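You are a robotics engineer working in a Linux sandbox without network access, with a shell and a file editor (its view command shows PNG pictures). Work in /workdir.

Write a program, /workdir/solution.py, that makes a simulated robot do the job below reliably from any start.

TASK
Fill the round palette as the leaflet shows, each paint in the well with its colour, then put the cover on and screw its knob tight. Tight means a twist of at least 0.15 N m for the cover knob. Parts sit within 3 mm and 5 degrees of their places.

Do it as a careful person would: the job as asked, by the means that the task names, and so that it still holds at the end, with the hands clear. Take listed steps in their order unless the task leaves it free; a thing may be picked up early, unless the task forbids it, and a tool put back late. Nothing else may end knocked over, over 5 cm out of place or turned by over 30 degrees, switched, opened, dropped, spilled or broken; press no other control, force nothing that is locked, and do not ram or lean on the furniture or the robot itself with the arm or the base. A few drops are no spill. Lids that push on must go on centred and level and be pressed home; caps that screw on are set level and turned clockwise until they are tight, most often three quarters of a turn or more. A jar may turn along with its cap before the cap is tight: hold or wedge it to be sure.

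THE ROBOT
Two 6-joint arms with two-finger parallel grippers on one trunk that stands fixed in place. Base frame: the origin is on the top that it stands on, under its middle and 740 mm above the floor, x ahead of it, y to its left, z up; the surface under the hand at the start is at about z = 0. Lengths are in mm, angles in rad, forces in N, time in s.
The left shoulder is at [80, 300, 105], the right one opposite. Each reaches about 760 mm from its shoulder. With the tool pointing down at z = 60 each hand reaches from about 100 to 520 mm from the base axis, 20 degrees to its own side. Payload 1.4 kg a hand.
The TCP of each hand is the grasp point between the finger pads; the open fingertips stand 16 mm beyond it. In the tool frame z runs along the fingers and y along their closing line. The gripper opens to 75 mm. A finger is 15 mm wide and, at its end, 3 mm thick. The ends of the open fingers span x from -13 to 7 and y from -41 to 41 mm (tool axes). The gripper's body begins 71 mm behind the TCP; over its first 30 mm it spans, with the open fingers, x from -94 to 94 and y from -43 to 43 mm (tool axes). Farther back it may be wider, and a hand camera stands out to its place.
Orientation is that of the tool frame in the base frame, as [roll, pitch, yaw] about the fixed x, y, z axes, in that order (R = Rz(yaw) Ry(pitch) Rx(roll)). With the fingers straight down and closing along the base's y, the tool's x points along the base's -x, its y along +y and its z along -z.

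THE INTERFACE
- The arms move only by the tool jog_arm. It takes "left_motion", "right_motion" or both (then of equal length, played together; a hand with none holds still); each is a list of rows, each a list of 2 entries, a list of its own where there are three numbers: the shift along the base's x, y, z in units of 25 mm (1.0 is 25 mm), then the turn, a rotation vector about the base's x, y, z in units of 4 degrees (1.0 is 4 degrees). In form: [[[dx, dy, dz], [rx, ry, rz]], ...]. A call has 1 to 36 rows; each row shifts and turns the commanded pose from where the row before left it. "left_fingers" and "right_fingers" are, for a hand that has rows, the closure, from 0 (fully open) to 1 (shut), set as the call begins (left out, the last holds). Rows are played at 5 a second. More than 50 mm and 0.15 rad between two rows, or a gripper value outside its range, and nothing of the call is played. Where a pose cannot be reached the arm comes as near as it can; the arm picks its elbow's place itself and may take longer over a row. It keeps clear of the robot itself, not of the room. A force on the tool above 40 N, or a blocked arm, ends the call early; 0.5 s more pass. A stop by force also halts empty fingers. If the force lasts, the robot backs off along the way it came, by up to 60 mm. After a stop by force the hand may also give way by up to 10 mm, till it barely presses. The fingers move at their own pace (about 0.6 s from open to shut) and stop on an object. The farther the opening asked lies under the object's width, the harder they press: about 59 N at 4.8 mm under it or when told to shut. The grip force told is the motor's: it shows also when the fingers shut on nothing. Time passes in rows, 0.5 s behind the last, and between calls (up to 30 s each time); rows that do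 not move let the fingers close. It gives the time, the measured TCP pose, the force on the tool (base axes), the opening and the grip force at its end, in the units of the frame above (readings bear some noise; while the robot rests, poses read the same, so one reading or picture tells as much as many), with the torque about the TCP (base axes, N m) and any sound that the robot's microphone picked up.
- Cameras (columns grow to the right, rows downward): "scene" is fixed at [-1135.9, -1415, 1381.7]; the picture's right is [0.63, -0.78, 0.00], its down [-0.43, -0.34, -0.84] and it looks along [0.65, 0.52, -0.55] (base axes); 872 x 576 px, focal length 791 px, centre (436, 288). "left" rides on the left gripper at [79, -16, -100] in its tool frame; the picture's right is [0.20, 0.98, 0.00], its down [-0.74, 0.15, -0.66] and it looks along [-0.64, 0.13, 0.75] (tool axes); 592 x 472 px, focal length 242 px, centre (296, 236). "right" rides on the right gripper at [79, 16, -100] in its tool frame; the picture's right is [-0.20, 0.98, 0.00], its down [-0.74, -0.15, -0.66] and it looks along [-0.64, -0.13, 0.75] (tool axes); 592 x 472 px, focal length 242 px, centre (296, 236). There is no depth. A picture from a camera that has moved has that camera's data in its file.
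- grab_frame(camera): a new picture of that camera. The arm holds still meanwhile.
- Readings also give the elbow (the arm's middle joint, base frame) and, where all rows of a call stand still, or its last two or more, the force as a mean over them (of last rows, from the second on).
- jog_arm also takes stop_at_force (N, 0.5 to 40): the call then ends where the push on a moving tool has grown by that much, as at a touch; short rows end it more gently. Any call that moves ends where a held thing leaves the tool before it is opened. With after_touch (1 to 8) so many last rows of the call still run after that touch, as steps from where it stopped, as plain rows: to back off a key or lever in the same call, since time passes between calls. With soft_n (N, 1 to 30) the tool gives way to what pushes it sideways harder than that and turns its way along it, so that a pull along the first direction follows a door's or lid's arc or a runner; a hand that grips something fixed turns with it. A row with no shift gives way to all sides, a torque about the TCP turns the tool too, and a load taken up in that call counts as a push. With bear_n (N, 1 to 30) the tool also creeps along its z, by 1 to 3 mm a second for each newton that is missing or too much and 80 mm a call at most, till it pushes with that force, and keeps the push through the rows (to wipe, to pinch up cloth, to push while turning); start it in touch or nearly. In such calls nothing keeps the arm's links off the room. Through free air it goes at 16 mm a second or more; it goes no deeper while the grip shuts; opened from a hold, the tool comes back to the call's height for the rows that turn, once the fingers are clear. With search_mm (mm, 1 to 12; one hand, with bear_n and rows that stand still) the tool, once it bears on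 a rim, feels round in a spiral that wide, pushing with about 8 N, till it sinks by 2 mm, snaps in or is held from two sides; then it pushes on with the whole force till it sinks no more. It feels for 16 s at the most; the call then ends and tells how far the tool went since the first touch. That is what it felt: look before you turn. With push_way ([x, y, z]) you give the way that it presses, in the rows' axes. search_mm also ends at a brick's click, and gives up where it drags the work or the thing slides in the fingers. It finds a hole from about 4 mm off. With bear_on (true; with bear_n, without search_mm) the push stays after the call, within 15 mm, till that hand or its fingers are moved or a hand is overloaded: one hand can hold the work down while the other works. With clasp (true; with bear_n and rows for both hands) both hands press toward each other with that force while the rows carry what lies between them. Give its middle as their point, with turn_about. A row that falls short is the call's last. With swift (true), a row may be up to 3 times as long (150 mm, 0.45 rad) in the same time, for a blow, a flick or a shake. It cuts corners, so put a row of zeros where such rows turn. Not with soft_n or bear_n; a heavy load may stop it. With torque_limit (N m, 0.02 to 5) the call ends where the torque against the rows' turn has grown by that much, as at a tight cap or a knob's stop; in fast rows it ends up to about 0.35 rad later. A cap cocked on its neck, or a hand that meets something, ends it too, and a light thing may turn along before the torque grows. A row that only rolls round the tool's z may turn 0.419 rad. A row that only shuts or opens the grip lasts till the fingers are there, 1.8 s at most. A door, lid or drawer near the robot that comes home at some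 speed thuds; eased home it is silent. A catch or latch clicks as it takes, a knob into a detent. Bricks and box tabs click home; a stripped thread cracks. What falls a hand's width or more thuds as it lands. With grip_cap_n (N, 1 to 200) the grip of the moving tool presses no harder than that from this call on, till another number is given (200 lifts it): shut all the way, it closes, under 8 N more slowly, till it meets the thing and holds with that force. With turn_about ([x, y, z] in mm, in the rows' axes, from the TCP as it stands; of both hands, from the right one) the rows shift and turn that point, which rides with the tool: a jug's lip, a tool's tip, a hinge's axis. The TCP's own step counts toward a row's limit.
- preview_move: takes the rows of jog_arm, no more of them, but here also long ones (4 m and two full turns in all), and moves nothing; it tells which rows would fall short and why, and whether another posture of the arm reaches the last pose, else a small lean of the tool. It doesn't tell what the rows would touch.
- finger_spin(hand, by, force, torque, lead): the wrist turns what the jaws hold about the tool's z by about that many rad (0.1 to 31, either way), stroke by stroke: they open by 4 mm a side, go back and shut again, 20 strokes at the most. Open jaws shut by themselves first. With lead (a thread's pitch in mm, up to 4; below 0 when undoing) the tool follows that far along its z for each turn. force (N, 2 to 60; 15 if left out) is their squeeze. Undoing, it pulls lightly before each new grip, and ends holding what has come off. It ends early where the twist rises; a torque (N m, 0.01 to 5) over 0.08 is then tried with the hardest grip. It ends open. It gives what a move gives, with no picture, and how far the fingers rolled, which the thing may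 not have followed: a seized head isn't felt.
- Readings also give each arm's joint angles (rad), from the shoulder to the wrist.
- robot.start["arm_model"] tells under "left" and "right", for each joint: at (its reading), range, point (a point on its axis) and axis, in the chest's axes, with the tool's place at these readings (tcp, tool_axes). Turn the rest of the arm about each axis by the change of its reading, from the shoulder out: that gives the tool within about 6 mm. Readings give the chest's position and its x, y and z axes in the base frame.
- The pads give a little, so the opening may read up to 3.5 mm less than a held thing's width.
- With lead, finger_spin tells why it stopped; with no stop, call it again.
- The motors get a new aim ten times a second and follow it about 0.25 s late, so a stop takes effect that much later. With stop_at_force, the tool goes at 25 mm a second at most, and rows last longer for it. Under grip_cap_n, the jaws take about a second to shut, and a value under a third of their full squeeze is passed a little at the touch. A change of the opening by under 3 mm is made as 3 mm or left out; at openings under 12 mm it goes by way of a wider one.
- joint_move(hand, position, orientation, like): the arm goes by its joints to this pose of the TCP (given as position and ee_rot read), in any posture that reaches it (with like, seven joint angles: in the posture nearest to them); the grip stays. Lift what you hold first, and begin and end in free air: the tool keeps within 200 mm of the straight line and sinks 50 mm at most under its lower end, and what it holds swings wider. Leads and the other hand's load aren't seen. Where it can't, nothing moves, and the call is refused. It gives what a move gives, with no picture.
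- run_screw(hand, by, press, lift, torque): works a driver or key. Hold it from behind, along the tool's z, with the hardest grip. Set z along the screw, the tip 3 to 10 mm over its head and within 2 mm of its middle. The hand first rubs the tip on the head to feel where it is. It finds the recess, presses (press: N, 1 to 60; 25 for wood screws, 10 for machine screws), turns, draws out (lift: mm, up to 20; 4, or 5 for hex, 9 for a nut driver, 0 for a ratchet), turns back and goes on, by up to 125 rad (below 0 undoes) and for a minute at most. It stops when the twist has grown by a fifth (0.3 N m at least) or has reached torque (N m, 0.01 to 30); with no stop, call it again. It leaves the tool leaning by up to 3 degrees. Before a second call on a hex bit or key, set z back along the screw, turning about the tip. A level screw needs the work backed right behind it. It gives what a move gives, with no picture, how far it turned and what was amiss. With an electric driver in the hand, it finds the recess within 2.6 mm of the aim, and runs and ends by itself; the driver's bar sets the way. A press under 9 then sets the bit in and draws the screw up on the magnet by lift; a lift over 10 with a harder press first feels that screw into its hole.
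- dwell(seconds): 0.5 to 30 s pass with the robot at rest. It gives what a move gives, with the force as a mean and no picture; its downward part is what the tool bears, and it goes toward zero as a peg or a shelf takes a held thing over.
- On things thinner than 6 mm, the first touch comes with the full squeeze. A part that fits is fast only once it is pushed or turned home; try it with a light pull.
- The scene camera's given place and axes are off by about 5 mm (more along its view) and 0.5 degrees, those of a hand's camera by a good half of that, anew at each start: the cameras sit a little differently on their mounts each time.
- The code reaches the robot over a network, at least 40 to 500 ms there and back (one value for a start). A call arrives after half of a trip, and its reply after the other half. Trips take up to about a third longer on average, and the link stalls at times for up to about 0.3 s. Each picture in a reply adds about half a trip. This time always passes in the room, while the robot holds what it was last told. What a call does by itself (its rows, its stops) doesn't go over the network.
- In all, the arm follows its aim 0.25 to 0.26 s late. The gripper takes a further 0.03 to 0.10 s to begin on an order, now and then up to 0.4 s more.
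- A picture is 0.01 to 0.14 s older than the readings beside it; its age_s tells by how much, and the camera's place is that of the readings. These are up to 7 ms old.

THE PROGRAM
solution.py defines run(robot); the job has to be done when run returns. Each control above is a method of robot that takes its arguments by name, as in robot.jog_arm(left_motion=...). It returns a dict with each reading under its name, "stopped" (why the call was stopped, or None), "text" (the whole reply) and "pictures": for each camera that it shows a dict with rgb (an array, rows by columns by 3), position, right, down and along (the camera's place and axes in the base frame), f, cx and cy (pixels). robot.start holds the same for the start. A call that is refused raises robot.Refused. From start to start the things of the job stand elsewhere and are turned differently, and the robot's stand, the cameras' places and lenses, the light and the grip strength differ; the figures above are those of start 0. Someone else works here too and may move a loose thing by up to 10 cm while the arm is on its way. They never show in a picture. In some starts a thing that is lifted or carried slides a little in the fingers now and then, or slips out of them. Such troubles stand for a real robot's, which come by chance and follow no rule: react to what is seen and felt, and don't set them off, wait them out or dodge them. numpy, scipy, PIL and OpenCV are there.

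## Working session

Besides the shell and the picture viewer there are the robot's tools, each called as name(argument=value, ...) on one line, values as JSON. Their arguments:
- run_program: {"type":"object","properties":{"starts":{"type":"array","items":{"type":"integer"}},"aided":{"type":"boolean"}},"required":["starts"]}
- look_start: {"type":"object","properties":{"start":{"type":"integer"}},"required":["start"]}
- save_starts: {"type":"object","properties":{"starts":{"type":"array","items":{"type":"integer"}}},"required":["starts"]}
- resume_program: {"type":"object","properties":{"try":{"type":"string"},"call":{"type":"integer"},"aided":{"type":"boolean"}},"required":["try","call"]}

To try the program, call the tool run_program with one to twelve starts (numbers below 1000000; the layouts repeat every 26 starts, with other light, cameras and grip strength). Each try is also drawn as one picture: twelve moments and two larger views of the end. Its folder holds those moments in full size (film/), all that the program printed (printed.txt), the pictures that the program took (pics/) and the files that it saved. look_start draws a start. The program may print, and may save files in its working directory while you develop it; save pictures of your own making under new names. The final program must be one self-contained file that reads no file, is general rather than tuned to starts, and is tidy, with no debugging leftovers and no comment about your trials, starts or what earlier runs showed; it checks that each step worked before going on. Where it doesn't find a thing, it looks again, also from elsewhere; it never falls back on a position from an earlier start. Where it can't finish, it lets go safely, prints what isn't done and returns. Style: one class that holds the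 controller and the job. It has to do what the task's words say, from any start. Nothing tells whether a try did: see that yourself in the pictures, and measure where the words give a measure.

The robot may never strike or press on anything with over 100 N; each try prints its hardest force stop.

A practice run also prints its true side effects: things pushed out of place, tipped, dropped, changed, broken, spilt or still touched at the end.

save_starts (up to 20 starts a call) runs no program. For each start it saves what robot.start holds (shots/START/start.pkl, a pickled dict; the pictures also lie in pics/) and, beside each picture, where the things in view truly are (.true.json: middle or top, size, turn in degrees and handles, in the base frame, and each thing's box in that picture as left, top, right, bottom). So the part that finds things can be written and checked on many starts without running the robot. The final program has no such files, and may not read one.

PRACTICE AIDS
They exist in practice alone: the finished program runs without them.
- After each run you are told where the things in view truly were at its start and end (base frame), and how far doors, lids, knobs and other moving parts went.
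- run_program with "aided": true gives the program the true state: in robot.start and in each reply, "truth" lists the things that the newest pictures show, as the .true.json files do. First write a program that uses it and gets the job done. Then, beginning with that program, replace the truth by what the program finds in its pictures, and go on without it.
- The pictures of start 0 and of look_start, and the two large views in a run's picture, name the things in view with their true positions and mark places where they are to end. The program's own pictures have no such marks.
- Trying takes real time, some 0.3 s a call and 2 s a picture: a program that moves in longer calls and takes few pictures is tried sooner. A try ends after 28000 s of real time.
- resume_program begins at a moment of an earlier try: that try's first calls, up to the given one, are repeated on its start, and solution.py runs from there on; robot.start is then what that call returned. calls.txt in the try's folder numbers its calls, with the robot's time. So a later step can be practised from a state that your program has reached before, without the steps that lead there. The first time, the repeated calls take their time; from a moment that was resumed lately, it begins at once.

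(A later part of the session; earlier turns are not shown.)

```bash
cd /workdir && ls runs/042_start64 | head -30; head -40 runs/042_start64/notes.txt; cat src/z_dev.py | head -120
```

```text
calls.txt
cp_black.pkl
cp_blue.pkl
cp_brown.pkl
cp_cover.pkl
cp_green.pkl
cp_grey.pkl
cp_knob.pkl
cp_orange.pkl
cp_pink.pkl
cp_purple.pkl
cp_red.pkl
cp_teal.pkl
cp_yellow.pkl
film
film.png
log.pkl
notes.txt
pics
printed.txt
solution.py
[0 t=0] survey ['black', 'grey', 'brown', 'red', 'yellow', 'green', 'teal', 'blue', 'purple', 'knob']
[10 t=16] checkpoint black
[13 t=20] plan black right [ 0.   0.  25.5] yaw -90.0 lean 0.0 at [ 174.37 -361.77    0.  ] yaw 0.0 lean 0.0 5.0s lw 22 room 20
[16 t=26] settle rot [0.08 0.16 0.19] pos [-0.31  1.09 -0.23]
[18 t=30] settle rot [ 0.07 -0.05 -0.16] pos [-0.38 -0.04 -0.51]
[22 t=33] load black True rot [ 0.1  -0.05  0.  ] pos [-0.13 -0.58  0.03] q 1.00 w 25.4  ([174.0, -362.0, 37.0], -71.0, 0)
[24 t=38] load black True rot [ 0.06 -0.13 -0.02] pos [-0.01 -0.02  0.01] q 0.74 w 25.4  ([329.0, -203.0, 92.0], 79.0, 1)
[25 t=41] settle rot [-0.02  0.14 -0.08] pos [-1.04 -0.2  -0.23]
[26 t=41] load black True rot [ 0.04 -0.04 -0.  ] pos [-0.09  0.05 -0.01] q 0.73 w 25.4  ([333.0, -199.0, 37.0], 80.0, 0)
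[27 t=47] shaken to 8.8 z 11.4 [-1.5, -1.2, 1.1]
[30 t=49] seated black True q 1.00 ([333.0, -198.0, 22.0], 80.0, 0)
[30 t=49] checkpoint grey
[30 t=49] plan grey right [ 0.   0.  25.5] yaw -30.0 lean 0.0 at [ 234.56 -377.63    0.  ] yaw 0.5 lean 0.0 0.0s lw 28 room 20
[33 t=56] settle rot [0.03 0.07 0.07] pos [-0.46  0.14  0.58]
[35 t=60] settle rot [-0.16  0.21  0.16] pos [ 0.76  0.01 -0.37]
[39 t=63] load grey True rot [ 0.08 -0.03  0.01] pos [-0.01 -0.39  0.02] q 0.88 w 25.4  ([233.0, -377.0, 35.0], -124.0, 1)
[41 t=65] load grey True rot [0.06 0.02 0.  ] pos [-0.08 -0.02  0.03] q 0.85 w 25.4  ([331.0, -250.0, 93.0], -154.0, 1)
[42 t=69] settle rot [-0.14  0.07 -0.18] pos [-0.4  -0.85 -0.96]
[43 t=69] load grey True rot [0.02 0.01 0.  ] pos [ 0.05 -0.04  0.01] q 0.96 w 25.4  ([334.0, -246.0, 36.0], -153.0, 0)
[44 t=74] shaken to 8.8 z 11.6 [-0.3, -0.4, 0.9]
[47 t=77] seated grey True q 1.00 ([335.0, -247.0, 22.0], -154.0, 0)
[47 t=77] checkpoint brown
[47 t=77] plan brown right [ 0.   0.  25.5] yaw -60.0 lean 0.0 at [ 161.46 -459.53    0.  ] yaw -0.5 lean 0.0 0.0s lw 29 room 20
[50 t=83] settle rot [ 0.14 -0.13 -0.2 ] pos [ 0.62 -0.18  0.44]
[52 t=87] settle rot [ 0.37  0.46 -0.08] pos [-1.58  1.2  -0.19]
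[54 t=90] settle rot [ 0.08 -0.07  0.06] pos [ 0.2  -0.66  0.48]
[58 t=93] load brown True rot [ 0.12 -0.07 -0.01] pos [-0.08 -0.45  0.02] q 0.87 w 25.4  ([163.0, -459.0, 35.0], -105.0, 1)
[60 t=97] load brown True rot [ 0.07 -0.02  0.  ] pos [-0.02 -0.06  0.03] q 0.98 w 25.4  ([293.0, -224.0, 95.0], -44.0, 1)
[61 t=100] settle rot [-0.04  0.08  0.18] pos [-0.29 -0.44 -0.74]
[62 t=100] load brown True rot [ 0.01 -0.07 -0.02] pos [-0.07  0.05  0.01] q 0.87 w 25.4  ([291.0, -223.0, 37.0], -43.0, 0)
[63 t=106] shaken to 8.8 z 11.1 [-1.7, -0.7, 1.4]
[66 t=108] seated brown True q 1.00 ([291.0, -223.0, 22.0], -44.0, 0)
[66 t=108] checkpoint pink
[66 t=108] plan pink left [ 0.   0.  25.5] yaw -90.0 lean 0.0 at [396.64 180.34   0.  ] yaw 17.5 lean 0.0 0.8s lw 60 room 20
[70 t=117] settle rot [ 0.19  0.14 -0.07] pos [-0.37  0.45 -1.28]
[72 t=121] settle rot [0.12 0.14 0.05] pos [-1.18  0.13  0.43]
[76 t=124] load pink True rot [0.07 0.06 0.03] pos [0.05 0.31 0.  ] q 1.00 w 37.8  ([396.0, 179.0, 31.0], 17.0, 1)
[78 t=127] load pink True rot [ 0.06 -0.   -0.02] pos [ 0.05  0.06 -0.01] q 1.00 w 37.8  ([301.0, 62.0, 45.0], 45.0, 0)
[79 t=130] settle rot [ 0.15 -0.01  0.12] pos [ 1.56 -0.36 -0.31]
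[81 t=132] plan pink right [ 0.   0.  25.5] yaw 90.0 lean 0.0 at [300.  60.   0.] yaw 45.0 lean 0.0 0.0s lw 60 room 18


import pickle, time
np.set_printoptions(suppress=True, linewidth=170, precision=2)
def tname(n): return {'palette':'round palette','cover':'palette cover','knob':'cover knob'}.get(n) or f"{n} paint {kind_of(n)}"
class Spy:
    def __init__(s, robot):
        s.robot, s.start, s.Refused, s.n, s.truth, s.log = robot, robot.start, robot.Refused, 0, {}, []
    def __getattr__(s, name):
        def call(**kw):
            s.n += 1; r = getattr(s.robot, name)(**kw)
            for t in r.get('truth') or []: s.truth[t['name']] = t
            s.log.append((s.n, name, kw, {k: v for k, v in r.items() if k != 'pictures'}))
            return r
        return call
def show(p): return 'None' if p is None else f"{p[:3,3]} yaw {yaw_of(p)/DEG:.1f} lean {lean_of(p)/DEG:.1f}"
def showd(d): return f"rot {d[:3]/DEG} pos {d[3:]}"
class Dev(PaletteJob):
    views = []; lines = []; last_error = None; last_fit = None; events = []
    def note(s, *a): s.lines.append(' '.join([f"[{s.robot.n} t={s.readings['time']:.0f}]"] + [str(x) for x in a]))
    def event(s, *a): s.note('!!', *a); s.events.append(s.lines[-1])
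    def true(s, n):
        t = s.robot.truth.get(tname(n)); return t and (t['centre'], t['yaw'], t['tilt'])
    def q(s): return 'q %.2f' % (s.last_fit.quality if s.last_fit else -1)
    def fit(s, *a, **k):
        s.last_fit = super().fit(*a, **k); return s.last_fit
    def see_load(s, view):
        before = s.arms[view.hand].grip; ok = super().see_load(view); a = s.arms[view.hand]
        s.slid = length(difference(a.grip, before) * [30, 30, 0, 1, 1, 1]) > 2.5
        (s.event if s.slid or not ok else s.note)('load', a.held, ok, showd(difference(a.grip, before)), s.q(), 'w', view.width, 'SLID' if s.slid else '', s.true(a.held))
        return ok
    def plan_fetch(s, due):
        t = time.time(); name, *r = super().plan_fetch(due)
        (s.note if name == due else s.event)('plan', name, r[0], show(r[1] @ TOOL_DOWN), 'at', show(s.known[name]), '%.1fs' % (time.time() - t), 'lw %.0f room %.0f' % (s.leeway(r[0], s.known[name] @ r[1], opening_for(name, r[1])), s.room(name, s.known[name], r[1]))); return name, *r
    def settle(s, hand, tool, rows=14):
        try: super().settle(hand, tool, rows)
        finally: s.note('settle', showd(difference(s.tool_pose(hand), tool)))
    def shake_down(s, seat, z, width):
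        super().shake_down(seat, z, width); s.note('shaken to %.1f z %.1f' % (z, s.load_z()), s.readings['right_contact_force'])
    def gauge_depth(s, z):
        g = s.arms['right'].grip; super().gauge_depth(z); s.event('gauge', s.arms['right'].held, showd(difference(s.arms['right'].grip, g)), s.true(s.arms['right'].held))
    def is_seated(s, view, name, palette):
        ok = super().is_seated(view, name, palette); (s.note if ok else s.event)('seated', name, ok, s.q(), s.true(name)); return ok
    def see_stray(s, view, name, trusted):
        p = super().see_stray(view, name, trusted); s.event('stray', name, show(p), s.q(), s.true(name)); return p
    def hindrance(s, hand, tool, w):
        h = super().hindrance(hand, tool, w)
        if h: s.note('hindrance', hand, h, 'lw %.0f' % s.leeway(hand, tool, w), s.posture_of(hand, tool) * [57.3, 1, 1, 57.3, 57.3, 57.3])
        return h
    def plan_slide(s):
        r = super().plan_slide(); s.event('slide', r[0], r[2], show(s.known['palette'])); return r
    def see_knob(s, view, palette, z):
        z = super().see_knob(view, palette, z); s.note('knob z', z, s.q(), s.true('knob'), s.true('palette')); return z
    def twist(s, angle, pace, push=0.0, **o):
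        ok = super().twist(angle, pace, push, **o); s.note('twist %.2f' % angle, ok, s.readings['right_moment'], s.readings['right_contact_force'], s.readings['right_gripper_force']); return ok
    def takes_twist(s, friction):
        ok = super().takes_twist(friction); s.event('takes twist', ok, 'friction', friction, 'read', s.readings['right_moment'][2]); return ok
    def play(s, hand, path, opening=None, **o):
        try: super().play(hand, path, opening, **o)
        except Failure as e:
            if 'torque_limit' not in o: s.event('play', hand, str(e)[:150], s.readings[hand + '_position'], s.readings[hand + '_grip_width'])
            raise
    def survey(s, wanted):
        if s.missing(wanted): s.note('survey', s.missing(wanted))
        super().survey(wanted)
    def recover(s):
        name = s.due() or 'knob'; s.event('recover', name, s.true(name)); super().recover(); s.event('recovered', show(s.known.get(name)), s.true(name))
    def do(s, name):
        if s.CP: s.checkpoint(name)
        return super().do(name)
    CP = True
    def look(s, hand):
        v = super().look(hand)
        s.views.append(dict(n=s.robot.n, hand=hand, readings={k: x for k, x in s.readings.items() if k != 'pictures'}, state=s.state.copy(), cov=s.covariance.astype(np.float32), known=dict(s.known), seated=list(s.seated), lost=set(s.lost), leaflet=s.leaflet, held=s.arms[hand].held, grip=s.arms[hand].grip))
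        return v
    def dump(s):
        pickle.dump((s.robot.start, s.robot.log, s.views), open('log.pkl', 'wb'))
        open('notes.txt', 'w').write('\n'.join(s.lines) + '\n')
    def checkpoint(s, tag):
        pickle.dump({k: v for k, v in s.__dict__.items() if k not in ('robot', 'views', 'last_fit')}, open(f'cp_{tag}.pkl', 'wb'))
        s.note('checkpoint', tag)
def resumed(robot, path):
    J = Dev.__new__(Dev); J.__dict__.update(pickle.load(open(path, 'rb'))); J.robot = Spy(robot); J.robot.start = None
    return J
```

```bash
cd /workdir && cat src/c_see.py
```

```text
    # ------------------------------------------------------------ seeing

    def look(self, hand):
        """A new picture of a hand's camera, ready for fitting."""
        return self.new_view(hand, self.robot.grab_frame(camera=hand)["pictures"][hand])

    def new_view(self, hand, picture):
        rgb = np.asarray(picture["rgb"], np.float32)
        view = SimpleNamespace(
            hand=hand, joints=self.read_joints(hand), focal=picture["f"], channels={},
            centre=np.array([picture["cx"], picture["cy"]]), width=self.readings[hand + "_grip_width"])
        self.pose_view(view)
        view.clear = self.unhidden(view, np.ones(rgb.shape[:2], np.uint8),
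                                   [carry(view.tool, hull) for hull in gripper_hulls(view.width)])
        arm = self.arms[hand]
        self.drift(hand, length(view.joints - arm.looked_from))
        arm.looked_from = view.joints
        body = [(x, y, z) for x, z in ((-14, -105), (-14, -115), (-6, -80)) for y in range(-15, 16)]
        pixels = np.minimum(project(view, carry(view.tool, body)), np.array(rgb.shape[1::-1]) - 6)
        arm.greys.append(sample(cv2.blur(rgb, (9, 9)), pixels).mean(0))
        arm.levels.append(np.median(rgb[view.clear > 0, 1]))
        grey = np.sum(arm.greys, 0)
        view.rgb = rgb * (grey[1] / grey * 100 / np.median(arm.levels)).astype(np.float32)
        view.hsv = cv2.cvtColor(cv2.GaussianBlur(view.rgb, (0, 0), 1.0), cv2.COLOR_RGB2HSV)
        return view

    def pose_view(self, view):
        view.tool = self.true_pose(view.hand, view.joints)
        view.pose = view.tool @ self.mount_of(view.hand)

    @staticmethod
    def unhidden(view, clear, hulls):
        """A copy of the mask clear without what lies behind these hulls, or at the border."""
        clear = clear.copy()
        for hull in hulls:
            if ((hull - view.pose[:3, 3]) @ view.pose[:3, 2]).min() > 5:
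                corners = cv2.convexHull(np.round(project(view, hull)).astype(np.int32))
                cv2.fillConvexPoly(clear, corners, 0)
                cv2.polylines(clear, [corners], True, 0, 5)
        cv2.rectangle(clear, (0, 0), (clear.shape[1] - 1, clear.shape[0] - 1), 0, 7)
        return clear

    @staticmethod
    def channel(view, name):
        """The grey picture in which a thing's outline shows best, and its blurred gradient."""
        key = name if name in (*PANS, "paints", "cover") else "dark" if name in ("knob", "fingers") else "white"
        if key not in view.channels:
            if key in PANS:
                tint = np.array(PAINTS[key][3], np.float32)
                image = view.rgb @ unit(tint.mean() - tint).astype(np.float32)
            elif key == "paints":
                image = -100 * np.ptp(view.rgb, axis=2) / (view.rgb.max(2) + 20)
            else:
                image = view.rgb @ np.float32(MIXES[key])
            soft = cv2.GaussianBlur(image, (0, 0), 1.1)
            gradient = np.stack(np.gradient(soft)[::-1], -1)
            view.channels[key] = cv2.GaussianBlur(image, (0, 0), 0.6), gradient
        return view.channels[key]

    def edge_pixels(self, view, name, edges, shifts=np.zeros(3)):
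        """Pixels of placed edges, their normals towards the bright side, and which of them show."""
        places = edges[:, 0] + shifts
        pixels = project(view, places)
        along = unit(project(view, places + 0.2 * edges[:, 1]) - pixels)
        normals = np.stack([-along[..., 1], along[..., 0]], -1)
        bright = project(view, places + 0.2 * edges[:, 2]) - pixels
        bright += 1e-6 * sample(self.channel(view, name)[1], pixels)
        normals *= np.sign((bright * normals).sum(-1, keepdims=True))
        return pixels, normals, ((view.pose[:3, 3] - places) * edges[:, 3]).sum(-1) >= 0

    def match(self, view, name, outline, pose, shifts, clear):
        """For each shift of pose, how well the outline lies on edges of the picture (0 to 1)."""
        edges = placed(pose, outline[::1 + len(outline) // 70])
        pixels, normals, shows = self.edge_pixels(view, name, edges, shifts[:, None])
        shows &= sample(clear, pixels) > 0
        gradient = sample(self.channel(view, name)[1], pixels)
        strength = (gradient * normals).sum(-1) / (length(gradient) + 2.0)
        return (strength * shows).sum(1) / (shows.sum(1) + 0.15 * len(edges))

    def best_match(self, view, name, outline, poses, shifts, clear):
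        scores = np.array([self.match(view, name, outline, pose, shifts, clear) for pose in poses])
        which, shift = np.unravel_index(scores.argmax(), scores.shape)
        return frame(shifts[shift]) @ poses[which]

    @staticmethod
    def find_edges(image, pixels, normals, reach, least):
        """How far along each normal the steepest rise lies, and whether it is at least so steep."""
        steps = np.arange(-reach - 1, reach + 1.01, 0.25)
        spots = pixels[:, None] + normals[:, None] * steps[:, None] - 0.5
        along = (normals[:, ::-1] * [-1, 1])[:, None]
        profile = sum(cv2.remap(image, (spots + side * along).astype(np.float32), None, cv2.INTER_CUBIC,
                                borderMode=cv2.BORDER_REPLICATE) for side in (-1, 0, 1)) / 3
        rise = profile[:, 4:] - profile[:, :-4]
        peak = rise[:, 1:-1].argmax(1) + 1
        before, top, after = (rise[np.arange(len(peak)), peak + i] for i in (-1, 0, 1))
        offsets = steps[peak + 2] + 0.125 * np.clip(
            (before - after) / np.minimum(before - 2 * top + after, -1e-6), -2, 2)
        return offsets, (top > least) & (np.abs(offsets) < reach)

    def fit(self, view, name, outline, pose, prior, clear, reaches=(4, 3, 2, 1.5, 1.5)):
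        """Fit an outline to the picture, starting from pose.  prior is a pose and its covariance."""
        image, stiffness = self.channel(view, name)[0], np.linalg.inv(prior[1])
        for reach in reaches:
            edges = placed(pose, outline)
            pixels, normals, shows = self.edge_pixels(view, name, edges)
            used = shows & (sample(clear, pixels) > 0)
            if used.sum() < 12:
                return None
            places, pixels, normals = edges[used, 0], pixels[used], normals[used]
            offsets, sharp = self.find_edges(image, pixels, normals, reach,
                                             0.8 + 0.02 * sample(view.hsv[..., 2], pixels))
            by_shift = np.stack([((project(view, places + 0.05 * axis) - pixels) * normals).sum(1)
                                 for axis in np.eye(3)], 1) / 0.05
            rows = np.hstack([np.cross(places - pose[:3, 3], by_shift), by_shift])
            step, errors = np.zeros(6), offsets
            for scale in np.array([0.7, 0.4, 0.25, 0.25]) * reach:
                weights = sharp / (1 + (errors / scale) ** 2) ** 2 / 0.4 ** 2
                information = rows.T @ (rows * weights[:, None]) + stiffness
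                step = np.linalg.solve(information, rows.T @ (weights * offsets)
                                       + stiffness @ difference(prior[0], pose))
                errors = offsets - rows @ step
            pose = nudged(pose, step)
        quality = (sharp & (np.abs(errors) < 0.47 * reach)).mean()
        if name == "palette":
            tilt = scale = 0.001
        else:
            tilt, scale = 0.006, max(0.006, 0.2 / length(pixels.std(0)), 0.1 * (0.85 - quality))
        ray = np.r_[0, 0, 0, pose[:3, 3] - view.pose[:3, 3]] * scale
        bias = np.outer(ray, ray) + np.diag([tilt, tilt, 0.001, 0.1, 0.1, 0.1]) ** 2
        return SimpleNamespace(pose=pose, covariance=2 * np.linalg.inv(information) + bias,
                               count=used.sum(), shown=used.sum() / shows.sum(), quality=quality)

    def table_prior(self, view, pose):
        """What is known beforehand of a thing that stands level near pose."""
        states = self.arms[view.hand].states
        by_arm = self.sensitivity(view.hand, view.joints, pose[:3, 3])
        doubt = by_arm @ self.covariance[states, states] @ by_arm.T
        return pose, 2 * doubt + np.diag([0.025, 0.025, 0.3, 10, 10, 2.5]) ** 2

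    def see_fingers(self, view):
        """Learn from the sight of the wide open fingers how the camera sits on the hand."""
        outline, everywhere = OUTLINES["fingers"], np.ones_like(view.clear)
        shifts = np.concatenate([grid(8, 1) + [0, 0, depth] for depth in (-4, 0, 4)]) @ view.pose[:3, :3].T
        guess = self.best_match(view, "fingers", outline, [view.tool], shifts, everywhere)
        prior = view.tool, np.diag([0.002] * 3 + [4] * 3) ** 2
        fit = self.fit(view, "fingers", outline, guess, prior, everywhere, (3, 2, 1.5))
        if fit and fit.quality > 0.8:
            rows = np.zeros((3, len(self.state)))
            rows[:, self.arms[view.hand].states][:, MOUNT] = -self.sensitivity(
                view.hand, view.joints, view.tool[:3, 3])[3:, MOUNT]
            self.learn(rows, (fit.pose - view.tool)[:3, 3], fit.covariance[3:, 3:] + np.eye(3) * 0.3 ** 2)

    def palette_mask(self, view, palette, names):
        """Where the palette is hidden neither by the named parts nor by the hand and its load."""
        arm = self.arms[view.hand]
        hulls = [carry(palette, HULLS["palette"])]
        hulls += [carry(palette @ seat_of(name), HULLS[kind_of(name)]) for name in names]
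        if arm.held:
            hulls.append(carry(view.tool @ arm.grip, HULLS[kind_of(arm.held)]))
        return self.unhidden(view, view.clear, hulls)

    def palette_guess(self, view):
        """The palette's pose from its dabs of colour, or None."""
        dabs, pixels, spots = [], [], []
        for colour, bearing in PANS.items():
            _, _, stats, centres = cv2.connectedComponentsWithStats(
                paint_mask(view.hsv, colour).astype(np.uint8) & view.clear)
            for size, pixel in zip(stats[1:, 4], centres[1:] + 0.5):
                spot, right, below = cast(view, pixel + [[0, 0], [1, 0], [0, 1]], RIM_Z)
                area = size * length(np.cross(right - spot, below - spot))
                if size < 8 or area < 30 or area > (2500 if colour in self.seated else 550):
                    continue
                radius, z = (DAB_RADII[1], RIM_Z) if area < 130 else (DAB_RADII[0], FLOOR_Z)
                if area >= 130 and colour in self.seated:
                    z += HEIGHT["pan"]
                dabs.append([radius * np.cos(bearing * DEG), radius * np.sin(bearing * DEG), z])
                pixels.append(pixel)
                spots.append(cast(view, pixel, z))
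        dabs, pixels, spots = np.array(dabs), np.array(pixels), np.array(spots)
        pose, agreed = None, np.zeros(len(dabs), bool)
        for i, j in itertools.combinations(range(len(dabs)), 2):
            model, seen = (dabs[i] - dabs[j])[:2], (spots[i] - spots[j])[:2]
            if length(model) > 50 and abs(length(seen) / length(model) - 1) < 0.12:
                turn = upright(0, 0, 0, np.arctan2(seen[1], seen[0]) - np.arctan2(model[1], model[0]))
                guess = frame((spots[i] - carry(turn, dabs[i])) * [1, 1, 0]) @ turn
                near = length(carry(guess, dabs) - spots) < 9
                if near.sum() > max(agreed.sum(), 3):
                    pose, agreed = guess, near
        if pose is None:
            return None
        start, doubt = self.table_prior(view, pose)
        for scale in (8, 4, 2, 1.5, 1.5):
            now = project(view, carry(pose, dabs[agreed]))
            rows = np.stack([(project(view, carry(nudged(pose, 1e-3 * axis), dabs[agreed])) - now).ravel()
                             for axis in np.eye(6)], 1) / 1e-3
            errors = pixels[agreed] - now
            weights = np.repeat(1 / (1 + (length(errors) / scale) ** 2), 2)
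            stiffness = np.linalg.inv(doubt)
            pose = nudged(pose, np.linalg.solve(
                rows.T @ (rows * weights[:, None]) + stiffness,
                rows.T @ (weights * errors.ravel()) + stiffness @ difference(start, pose)))
        return pose

    def fit_bare_palette(self, view, guess):
        """Fit the palette by its own edges alone."""
        outline, clear = OUTLINES["palette"], self.palette_mask(view, guess, self.seated)
        start = self.best_match(view, "palette", outline, [guess], grid(4.5, 1.5), clear)
        prior = self.table_prior(view, upright(*start[:2, 3], 0, yaw_of(start)))
        fit = self.fit(view, "palette", outline, start, prior, clear)
        return fit if fit and fit.count > 60 and fit.quality > 0.55 else None

    def fit_full_palette(self, view, guess):
        """Fit the palette by the pans in it, which have some play, and then by what shows of its edges."""
        paints = [placed(seat_of(name), OUTLINES["pan"][::3]) for name in self.seated if name in PANS]
        if len(paints) < 4:
            return None
        outline = np.concatenate(paints)
        clear = self.palette_mask(view, guess, [name for name in self.seated if name in ("cover", "knob")])
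        start = self.best_match(view, "paints", outline, [guess], grid(7.5, 1.5), clear)
        prior = self.table_prior(view, upright(*start[:2, 3], 0, yaw_of(start)))
        rough = self.fit(view, "paints", outline, start, prior, clear, (12, 9, 6, 4, 3))
        if not rough or rough.count < 60 or rough.quality < 0.7:
            return None
        prior = rough.pose, rough.covariance + np.diag([0.003, 0.003, 0.005, 0.5, 0.5, 0.5]) ** 2
        clear = self.palette_mask(view, rough.pose, self.seated)
        fit = self.fit(view, "palette", OUTLINES["palette"], rough.pose, prior, clear, (3, 2, 1.5, 1.5))
        return fit if fit and fit.quality > 0.55 else None

    def see_palette(self, view):
        """The palette's pose in this view, or None."""
        guesses = [guess for guess in (self.palette_guess(view), self.known.get("palette")) if guess is not None]
        fit = next(filter(None, (self.fit_full_palette(view, guess) for guess in guesses)), None)
        fit = fit or max(filter(None, (self.fit_bare_palette(view, guess) for guess in guesses)),
                         key=lambda found: found.quality, default=None)
        if not fit:
            return None
        pose = self.absorb(view, "palette", fit)
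        if pose is not None:
            yaw, x, y = self.state[self.states_of("palette")]
            self.known["palette"] = upright(x, y, 0, yaw)
        return pose

    def guesses(self, view, name, z=0.0):
        """Upright poses at the level z at which the picture may show a part, the likeliest first."""
        kind, top = kind_of(name), z + HEIGHT[kind_of(name)]
        outline, found = OUTLINES[kind], []
        if kind == "pan":
            _, _, stats, centres = cv2.connectedComponentsWithStats(
                paint_mask(view.hsv, name).astype(np.uint8) & view.clear)
            for size, pixel in zip(stats[1:, 4], centres[1:] + 0.5):
                spot, right, below = cast(view, pixel + [[0, 0], [1, 0], [0, 1]], top)
                area = size * length(np.cross(right - spot, below - spot))
                if size > 100 and 600 < area < 3200 and length(spot - view.pose[:3, 3]) < 430:
                    poses = [upright(*spot[:2], z, yaw) for yaw in np.arange(0, 360, 6) * DEG]
                    found.append(self.best_match(view, name, outline, poses,
                                                 grid(6 if area > 1400 else 12, 2), view.clear))
            return found
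        shifts = grid(330, 1) + view.tool[:3, 3] * [1, 1, 0]
        pixels = project(view, shifts + [0, 0, top])
        hsv, shown = sample(view.hsv, pixels), sample(view.clear, pixels) > 0
        wood = wood_mask(hsv) & shown
        around = cv2.blur(np.float32(wood).reshape(661, 661), (61, 61)).ravel()
        dark = hsv[:, 2] < {"pot": 150, "cover": 85, "knob": 60}[kind]
        likely = self.gaps(name, shifts) < RADIUS[kind] if z else around > 0.25
        shifts = shifts[dark & shown & ~wood & likely] + [0, 0, z]
        middle = outline[length(outline[:, 0]) < 50]
        scores = self.match(view, name, middle[::3], np.eye(4), shifts, view.clear)
        while len(found) < 8 and len(scores) and scores.max() > 0.2:
            best = shifts[scores.argmax()]
            found.append(frame(best))
            scores[length(shifts - best) < 12] = 0
        return found

    def looks_like(self, view, name, pose):
        """Whether the colours at this pose are those of the named part."""
        kind = kind_of(name)

        def colours(points, image=view.hsv):
            pixels = project(view, carry(pose, points + [0, 0, HEIGHT[kind]]))
            return sample(image, pixels[sample(view.clear, pixels) > 0])

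        inside = colours(np.concatenate([radius * spokes(16) for radius in (6.5, 8, 9.5)]))
        if len(inside) < 10:
            return False
        _, saturation, value = np.median(inside, 0)
        if kind == "pan":
            return paint_mask(colours(grid(14, 2)), name).mean() > 0.4
        if kind == "knob":
            return value < 75 and saturation < 0.3
        if kind == "cover":
            return value > 50 and saturation < 0.2 and colours(spokes(8) * 2)[:, 2].sum() < 8 * 0.7 * value
        return self.paint_in_pot(view, pose) == name

    @staticmethod
    def paint_in_pot(view, pose):
        """The paint in a pot at this pose, told by its shade against the white rim beside it; or None."""
        out = spokes(32)
        pixels = np.float32([project(view, carry(pose, radius * out + [0, 0, HEIGHT["pot"]]))
                             for radius in (9.5, 12.75, 16)])
        shown = sample(view.clear, pixels).all(0)
        far = (out @ carry(inverse(pose), view.pose[:3, 3]) < 0)[shown]
        paint, rim, outside = cv2.remap(view.rgb, pixels - 0.5, None, cv2.INTER_LINEAR)[:, shown] + 1
        if shown.sum() < 8 or (rim[far, 2] > 1.15 * outside[far, 2]).sum() < 0.5 * far.sum():
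            return None
        shade, redness = np.median(paint[:, 1] / rim[:, 1]), np.median(1 - paint[:, 2] / paint[:, 0])
        if shade > 0.8:
            return None
        return "brown" if redness > 0.2 else "black" if shade < 0.42 else "grey"

    def on_wood(self, view, name, pose):
        """Whether there is bare table round a part, as there is not round its print on the leaflet."""
        reach = 41 if name in PANS else 16
        pixels = project(view, carry(pose, np.concatenate([(reach + gap) * spokes(32) for gap in (8, 22)])))
        hsv = sample(view.hsv, pixels[sample(view.clear, pixels) > 0])
        return wood_mask(hsv).sum() > 0.35 * len(hsv) + 2

    def see_part(self, view, name, search=True, trusted=False):
        """The pose of a part that stands on the table, or None.

        Without search, it is only looked for near its known place; if trusted, it is taken to be
        the same part there even though its colours are lost in the hand's shade."""
        outline, (near, anywhere) = OUTLINES[kind_of(name)], MATCH[kind_of(name)]

        def starts():
            if name in self.known and self.known[name][2, 3] == 0:
                yield self.best_match(view, name, outline, [self.known[name]], grid(14, 1), view.clear)
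            if search:
                yield from self.guesses(view, name)

        for guess in starts():
            fit = self.fit(view, name, outline, guess, self.table_prior(view, guess), view.clear)
            if not fit or fit.shown < 0.55:
                continue
            off = length((fit.pose - self.known[name])[:2, 3]) if name in self.known else np.inf
            sight = (view.pose - fit.pose)[:3, 3]
            if fit.quality < (0.5 if name == "knob" and length(sight) < 200 and off < 30 else near):
                continue
            if not (trusted and off < 8 or self.looks_like(view, name, fit.pose)):
                continue
            plain = fit.quality > anywhere and self.on_wood(view, name, fit.pose)
            steep = unit(sight)[2] > 0.47 or length(sight) < 170
            pose = self.absorb(view, name, fit) if steep and (off < 30 or plain) else None
            if pose is not None:
                self.known[name] = upright(*pose[:2, 3], 0, yaw_of(pose))
                return pose
        return self.see_stray(view, name, trusted) if name in self.lost else None

    def see_stray(self, view, name, trusted):
        """The pose of a part that has fallen onto something and lies there, perhaps askew; or None."""
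        outline, top, camera = OUTLINES[kind_of(name)], HEIGHT[kind_of(name)], view.pose[:3, 3]
        highest = 50 if name == "knob" else 60

        def starts():
            if name in self.known:
                yield self.best_match(view, name, outline, [self.known[name]], grid(10, 1), view.clear), 0.06, 2
            for guess in self.guesses(view, name, RIM_Z):
                for step in (1, 0.4, 0.15):
                    middle = carry(guess, [0, 0, top])
                    leans = np.vstack([np.zeros(3), 12 * DEG * spokes(6), 24 * DEG * spokes(12)])
                    rises = np.outer([-16, -8, 0, 8, 16, 24], (middle - camera) / (middle - camera)[2])
                    poses = [frame(middle + step * rise, step * lean) @ frame(-middle) @ guess
                             for rise in rises for lean in leans]
                    guess = self.best_match(view, name, outline, poses, step * grid(3, 1.5), view.clear)
                yield guess, 0.15, 6

        for guess, turn, rise in starts():
            prior = guess, np.diag([turn, turn, 0.3, 10, 10, rise]) ** 2
            fit = self.fit(view, name, outline, guess, prior, view.clear, (6, 4, 3, 2, 1.5, 1.5))
            if not fit or fit.shown < 0.55 or fit.quality < 0.75 or not 1 < fit.pose[2, 3] < highest:
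                continue
            same = trusted and name in self.known and length((fit.pose - self.known[name])[:3, 3]) < 8
            if self.gaps(name, fit.pose[:3, 3] * [1, 1, 0]) < RADIUS[kind_of(name)] and (
                    same or self.looks_like(view, name, fit.pose) and not self.hides_ring(view, fit.pose, top)):
                self.known[name] = fit.pose
                return fit.pose
        return None

    def hides_ring(self, view, pose, top):
        """Whether what seems a part's top is rather one of the palette's rings, or a pot in it."""
        if "palette" not in self.known:
            return False
        rings = [carry(self.known["palette"] @ seat_of(pot), [0, 0, HEIGHT["pot"] if pot in self.seated else 9])
                 for pot in POTS]
        return length(project(view, np.array(rings)) - project(view, carry(pose, [0, 0, top]))).min() < 6

    def see_leaflet(self, view):
        """Add to the map of the bare table, and place the leaflet in the gap that it leaves there."""
        pixels = project(view, TABLE)
        weights = sample(view.clear, pixels) * unit(view.pose[:3, 3] - TABLE)[..., 2] ** 4
        self.bare += weights * np.where(wood_mask(sample(view.hsv, pixels)), 3, -1)
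        x, y = np.abs(np.mgrid[-10:11, -50:51] * 5.0 - [[[22.5]], [[0]]])
        inside = (x < 25) & (y < LEAFLET_WIDTH / 2)
        pattern = np.where(inside, -1.0, x < 50) * np.where(y > LEAFLET_WIDTH / 2 - 40, 3, 1)
        scores = cv2.filter2D(np.tanh(self.bare * 50), -1, pattern, borderType=cv2.BORDER_CONSTANT)
        scores[TABLE[..., 0] < 300] = 0
        self.leaflet = TABLE.reshape(-1, 3)[scores.argmax()] - [8, 0, 0] if scores.max() > 600 else None

    def see_all(self, view, sought=()):
        """Bring the known places up to date, and search the whole picture for the things sought.

        Gives the poses of the loose parts as this view shows them."""
        palette, due = self.see_palette(view), self.due()
        if palette is not None and due in self.lost and self.is_seated(view, due, palette):
            self.take_as_seated(due)
        loads = [arm.held for arm in self.arms.values()]
        seen = {name: self.see_part(view, name, name in sought or name in PANS)
                for name in PARTS if name not in self.seated and name not in loads}
        if "grey" in seen and self.is_glare():
            del self.known["grey"]
            seen["grey"] = None
        self.see_leaflet(view)
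        return seen

    def is_glare(self):
        """Whether what was taken for the grey pot is another one, with glare on its paint."""
        places = {pot: self.known[pot][:3, 3] for pot in POTS if pot in self.known}
        grey = places.pop("grey", np.inf)
        return any(length(place - grey) < 15 for place in places.values())

    def see_load(self, view):
        """Find how the held part lies in the fingers.  Tells whether it was seen there."""
        arm = self.arms[view.hand]
        name, outline, expected = arm.held, HELD_OUTLINES[kind_of(arm.held)], view.tool @ arm.grip
        axes, clear = np.kron(np.eye(2), view.tool[:3, :3]), view.clear
        if name in POTS and expected[2, 3] < POST_Z - 30 and "palette" in self.known:
            post = cylinder(5, expected[2, 3] + HEIGHT["pot"], POST_Z)
            clear = self.unhidden(view, clear, [carry(self.known["palette"], post)])

        def fitted(guess, spread):
            prior = expected, axes @ np.diag(spread) ** 2 @ axes.T
            return self.fit(view, name, outline, guess, prior, clear, (2.5, 2, 1.5, 1.5))

        fit = fitted(expected, [0.005, 0.004, 0.03, 1.5, 0.7, 0.1])
        quality = fit.quality if fit and length((fit.pose - expected)[:3, 3]) < 1.8 else 0
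        if quality < 0.55:
            turns = itertools.product((-10, -5, 0, 5, 10) if name in PANS else (0,), range(-40, 41, 5))
            poses = [view.tool @ frame((0, 0, 8), np.array([sway, tilt, 0]) * DEG) @ frame((0, 0, -8)) @ arm.grip
                     for sway, tilt in turns]
            shifts = grid(12, 1)[:, [0, 2, 1]] @ view.tool[:3, :3].T
            slid = fitted(self.best_match(view, name, outline, poses, shifts, clear),
                          [0.05, 0.1, 0.03, 4, 0.7, 3])
            if slid and slid.count > 32 and slid.quality > max(quality + 0.2, 0.6):
                fit = slid
        if not fit or fit.quality < 0.4:
            return False
        arm.grip = inverse(view.tool) @ fit.pose
        return True

    def is_seated(self, view, name, palette):
        """Whether a part sits in its seat, level and right down; the knob, whether it is on the post."""
        if length((view.pose - palette)[:3, 3]) > 330:
            return False
        if name == "knob":
            return self.see_knob(view, palette, POST_Z - 8) is not None
        seat = palette @ seat_of(name)
        prior = seat, np.diag([0.03, 0.03, 0.03, 1.5, 1.5, 1.5]) ** 2
        clear = self.palette_mask(view, palette, []) if name in POTS else view.clear
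        fit = self.fit(view, name, OUTLINES[kind_of(name)], seat, prior, clear)
        if not fit or fit.quality < (0.5 if name == "cover" else 0.7):
            return False
        error, ray = difference(fit.pose, seat), unit(view.pose[:3, 3] - seat[:3, 3])
        return length(np.cross(error[3:], ray)) < 2.2 and -7 < error[3:] @ ray < 4 and length(error[:2]) < 3 * DEG

    def see_knob(self, view, palette, z):
        """How high the knob's foot is on the post, looking near z; None if it isn't there."""
        outline, shifts = OUTLINES["knob"], np.outer(np.arange(-6, 6, 0.5), [0, 0, 1])
        guess = self.best_match(view, "knob", outline, [raised(palette, z)], shifts, view.clear)
        prior = guess, np.diag([0.003, 0.003, 0.01, 0.2, 0.2, 3]) ** 2
        fit = self.fit(view, "knob", outline, guess, prior, view.clear)
        return (inverse(palette) @ fit.pose)[2, 3] if fit and fit.quality > 0.45 else None
```

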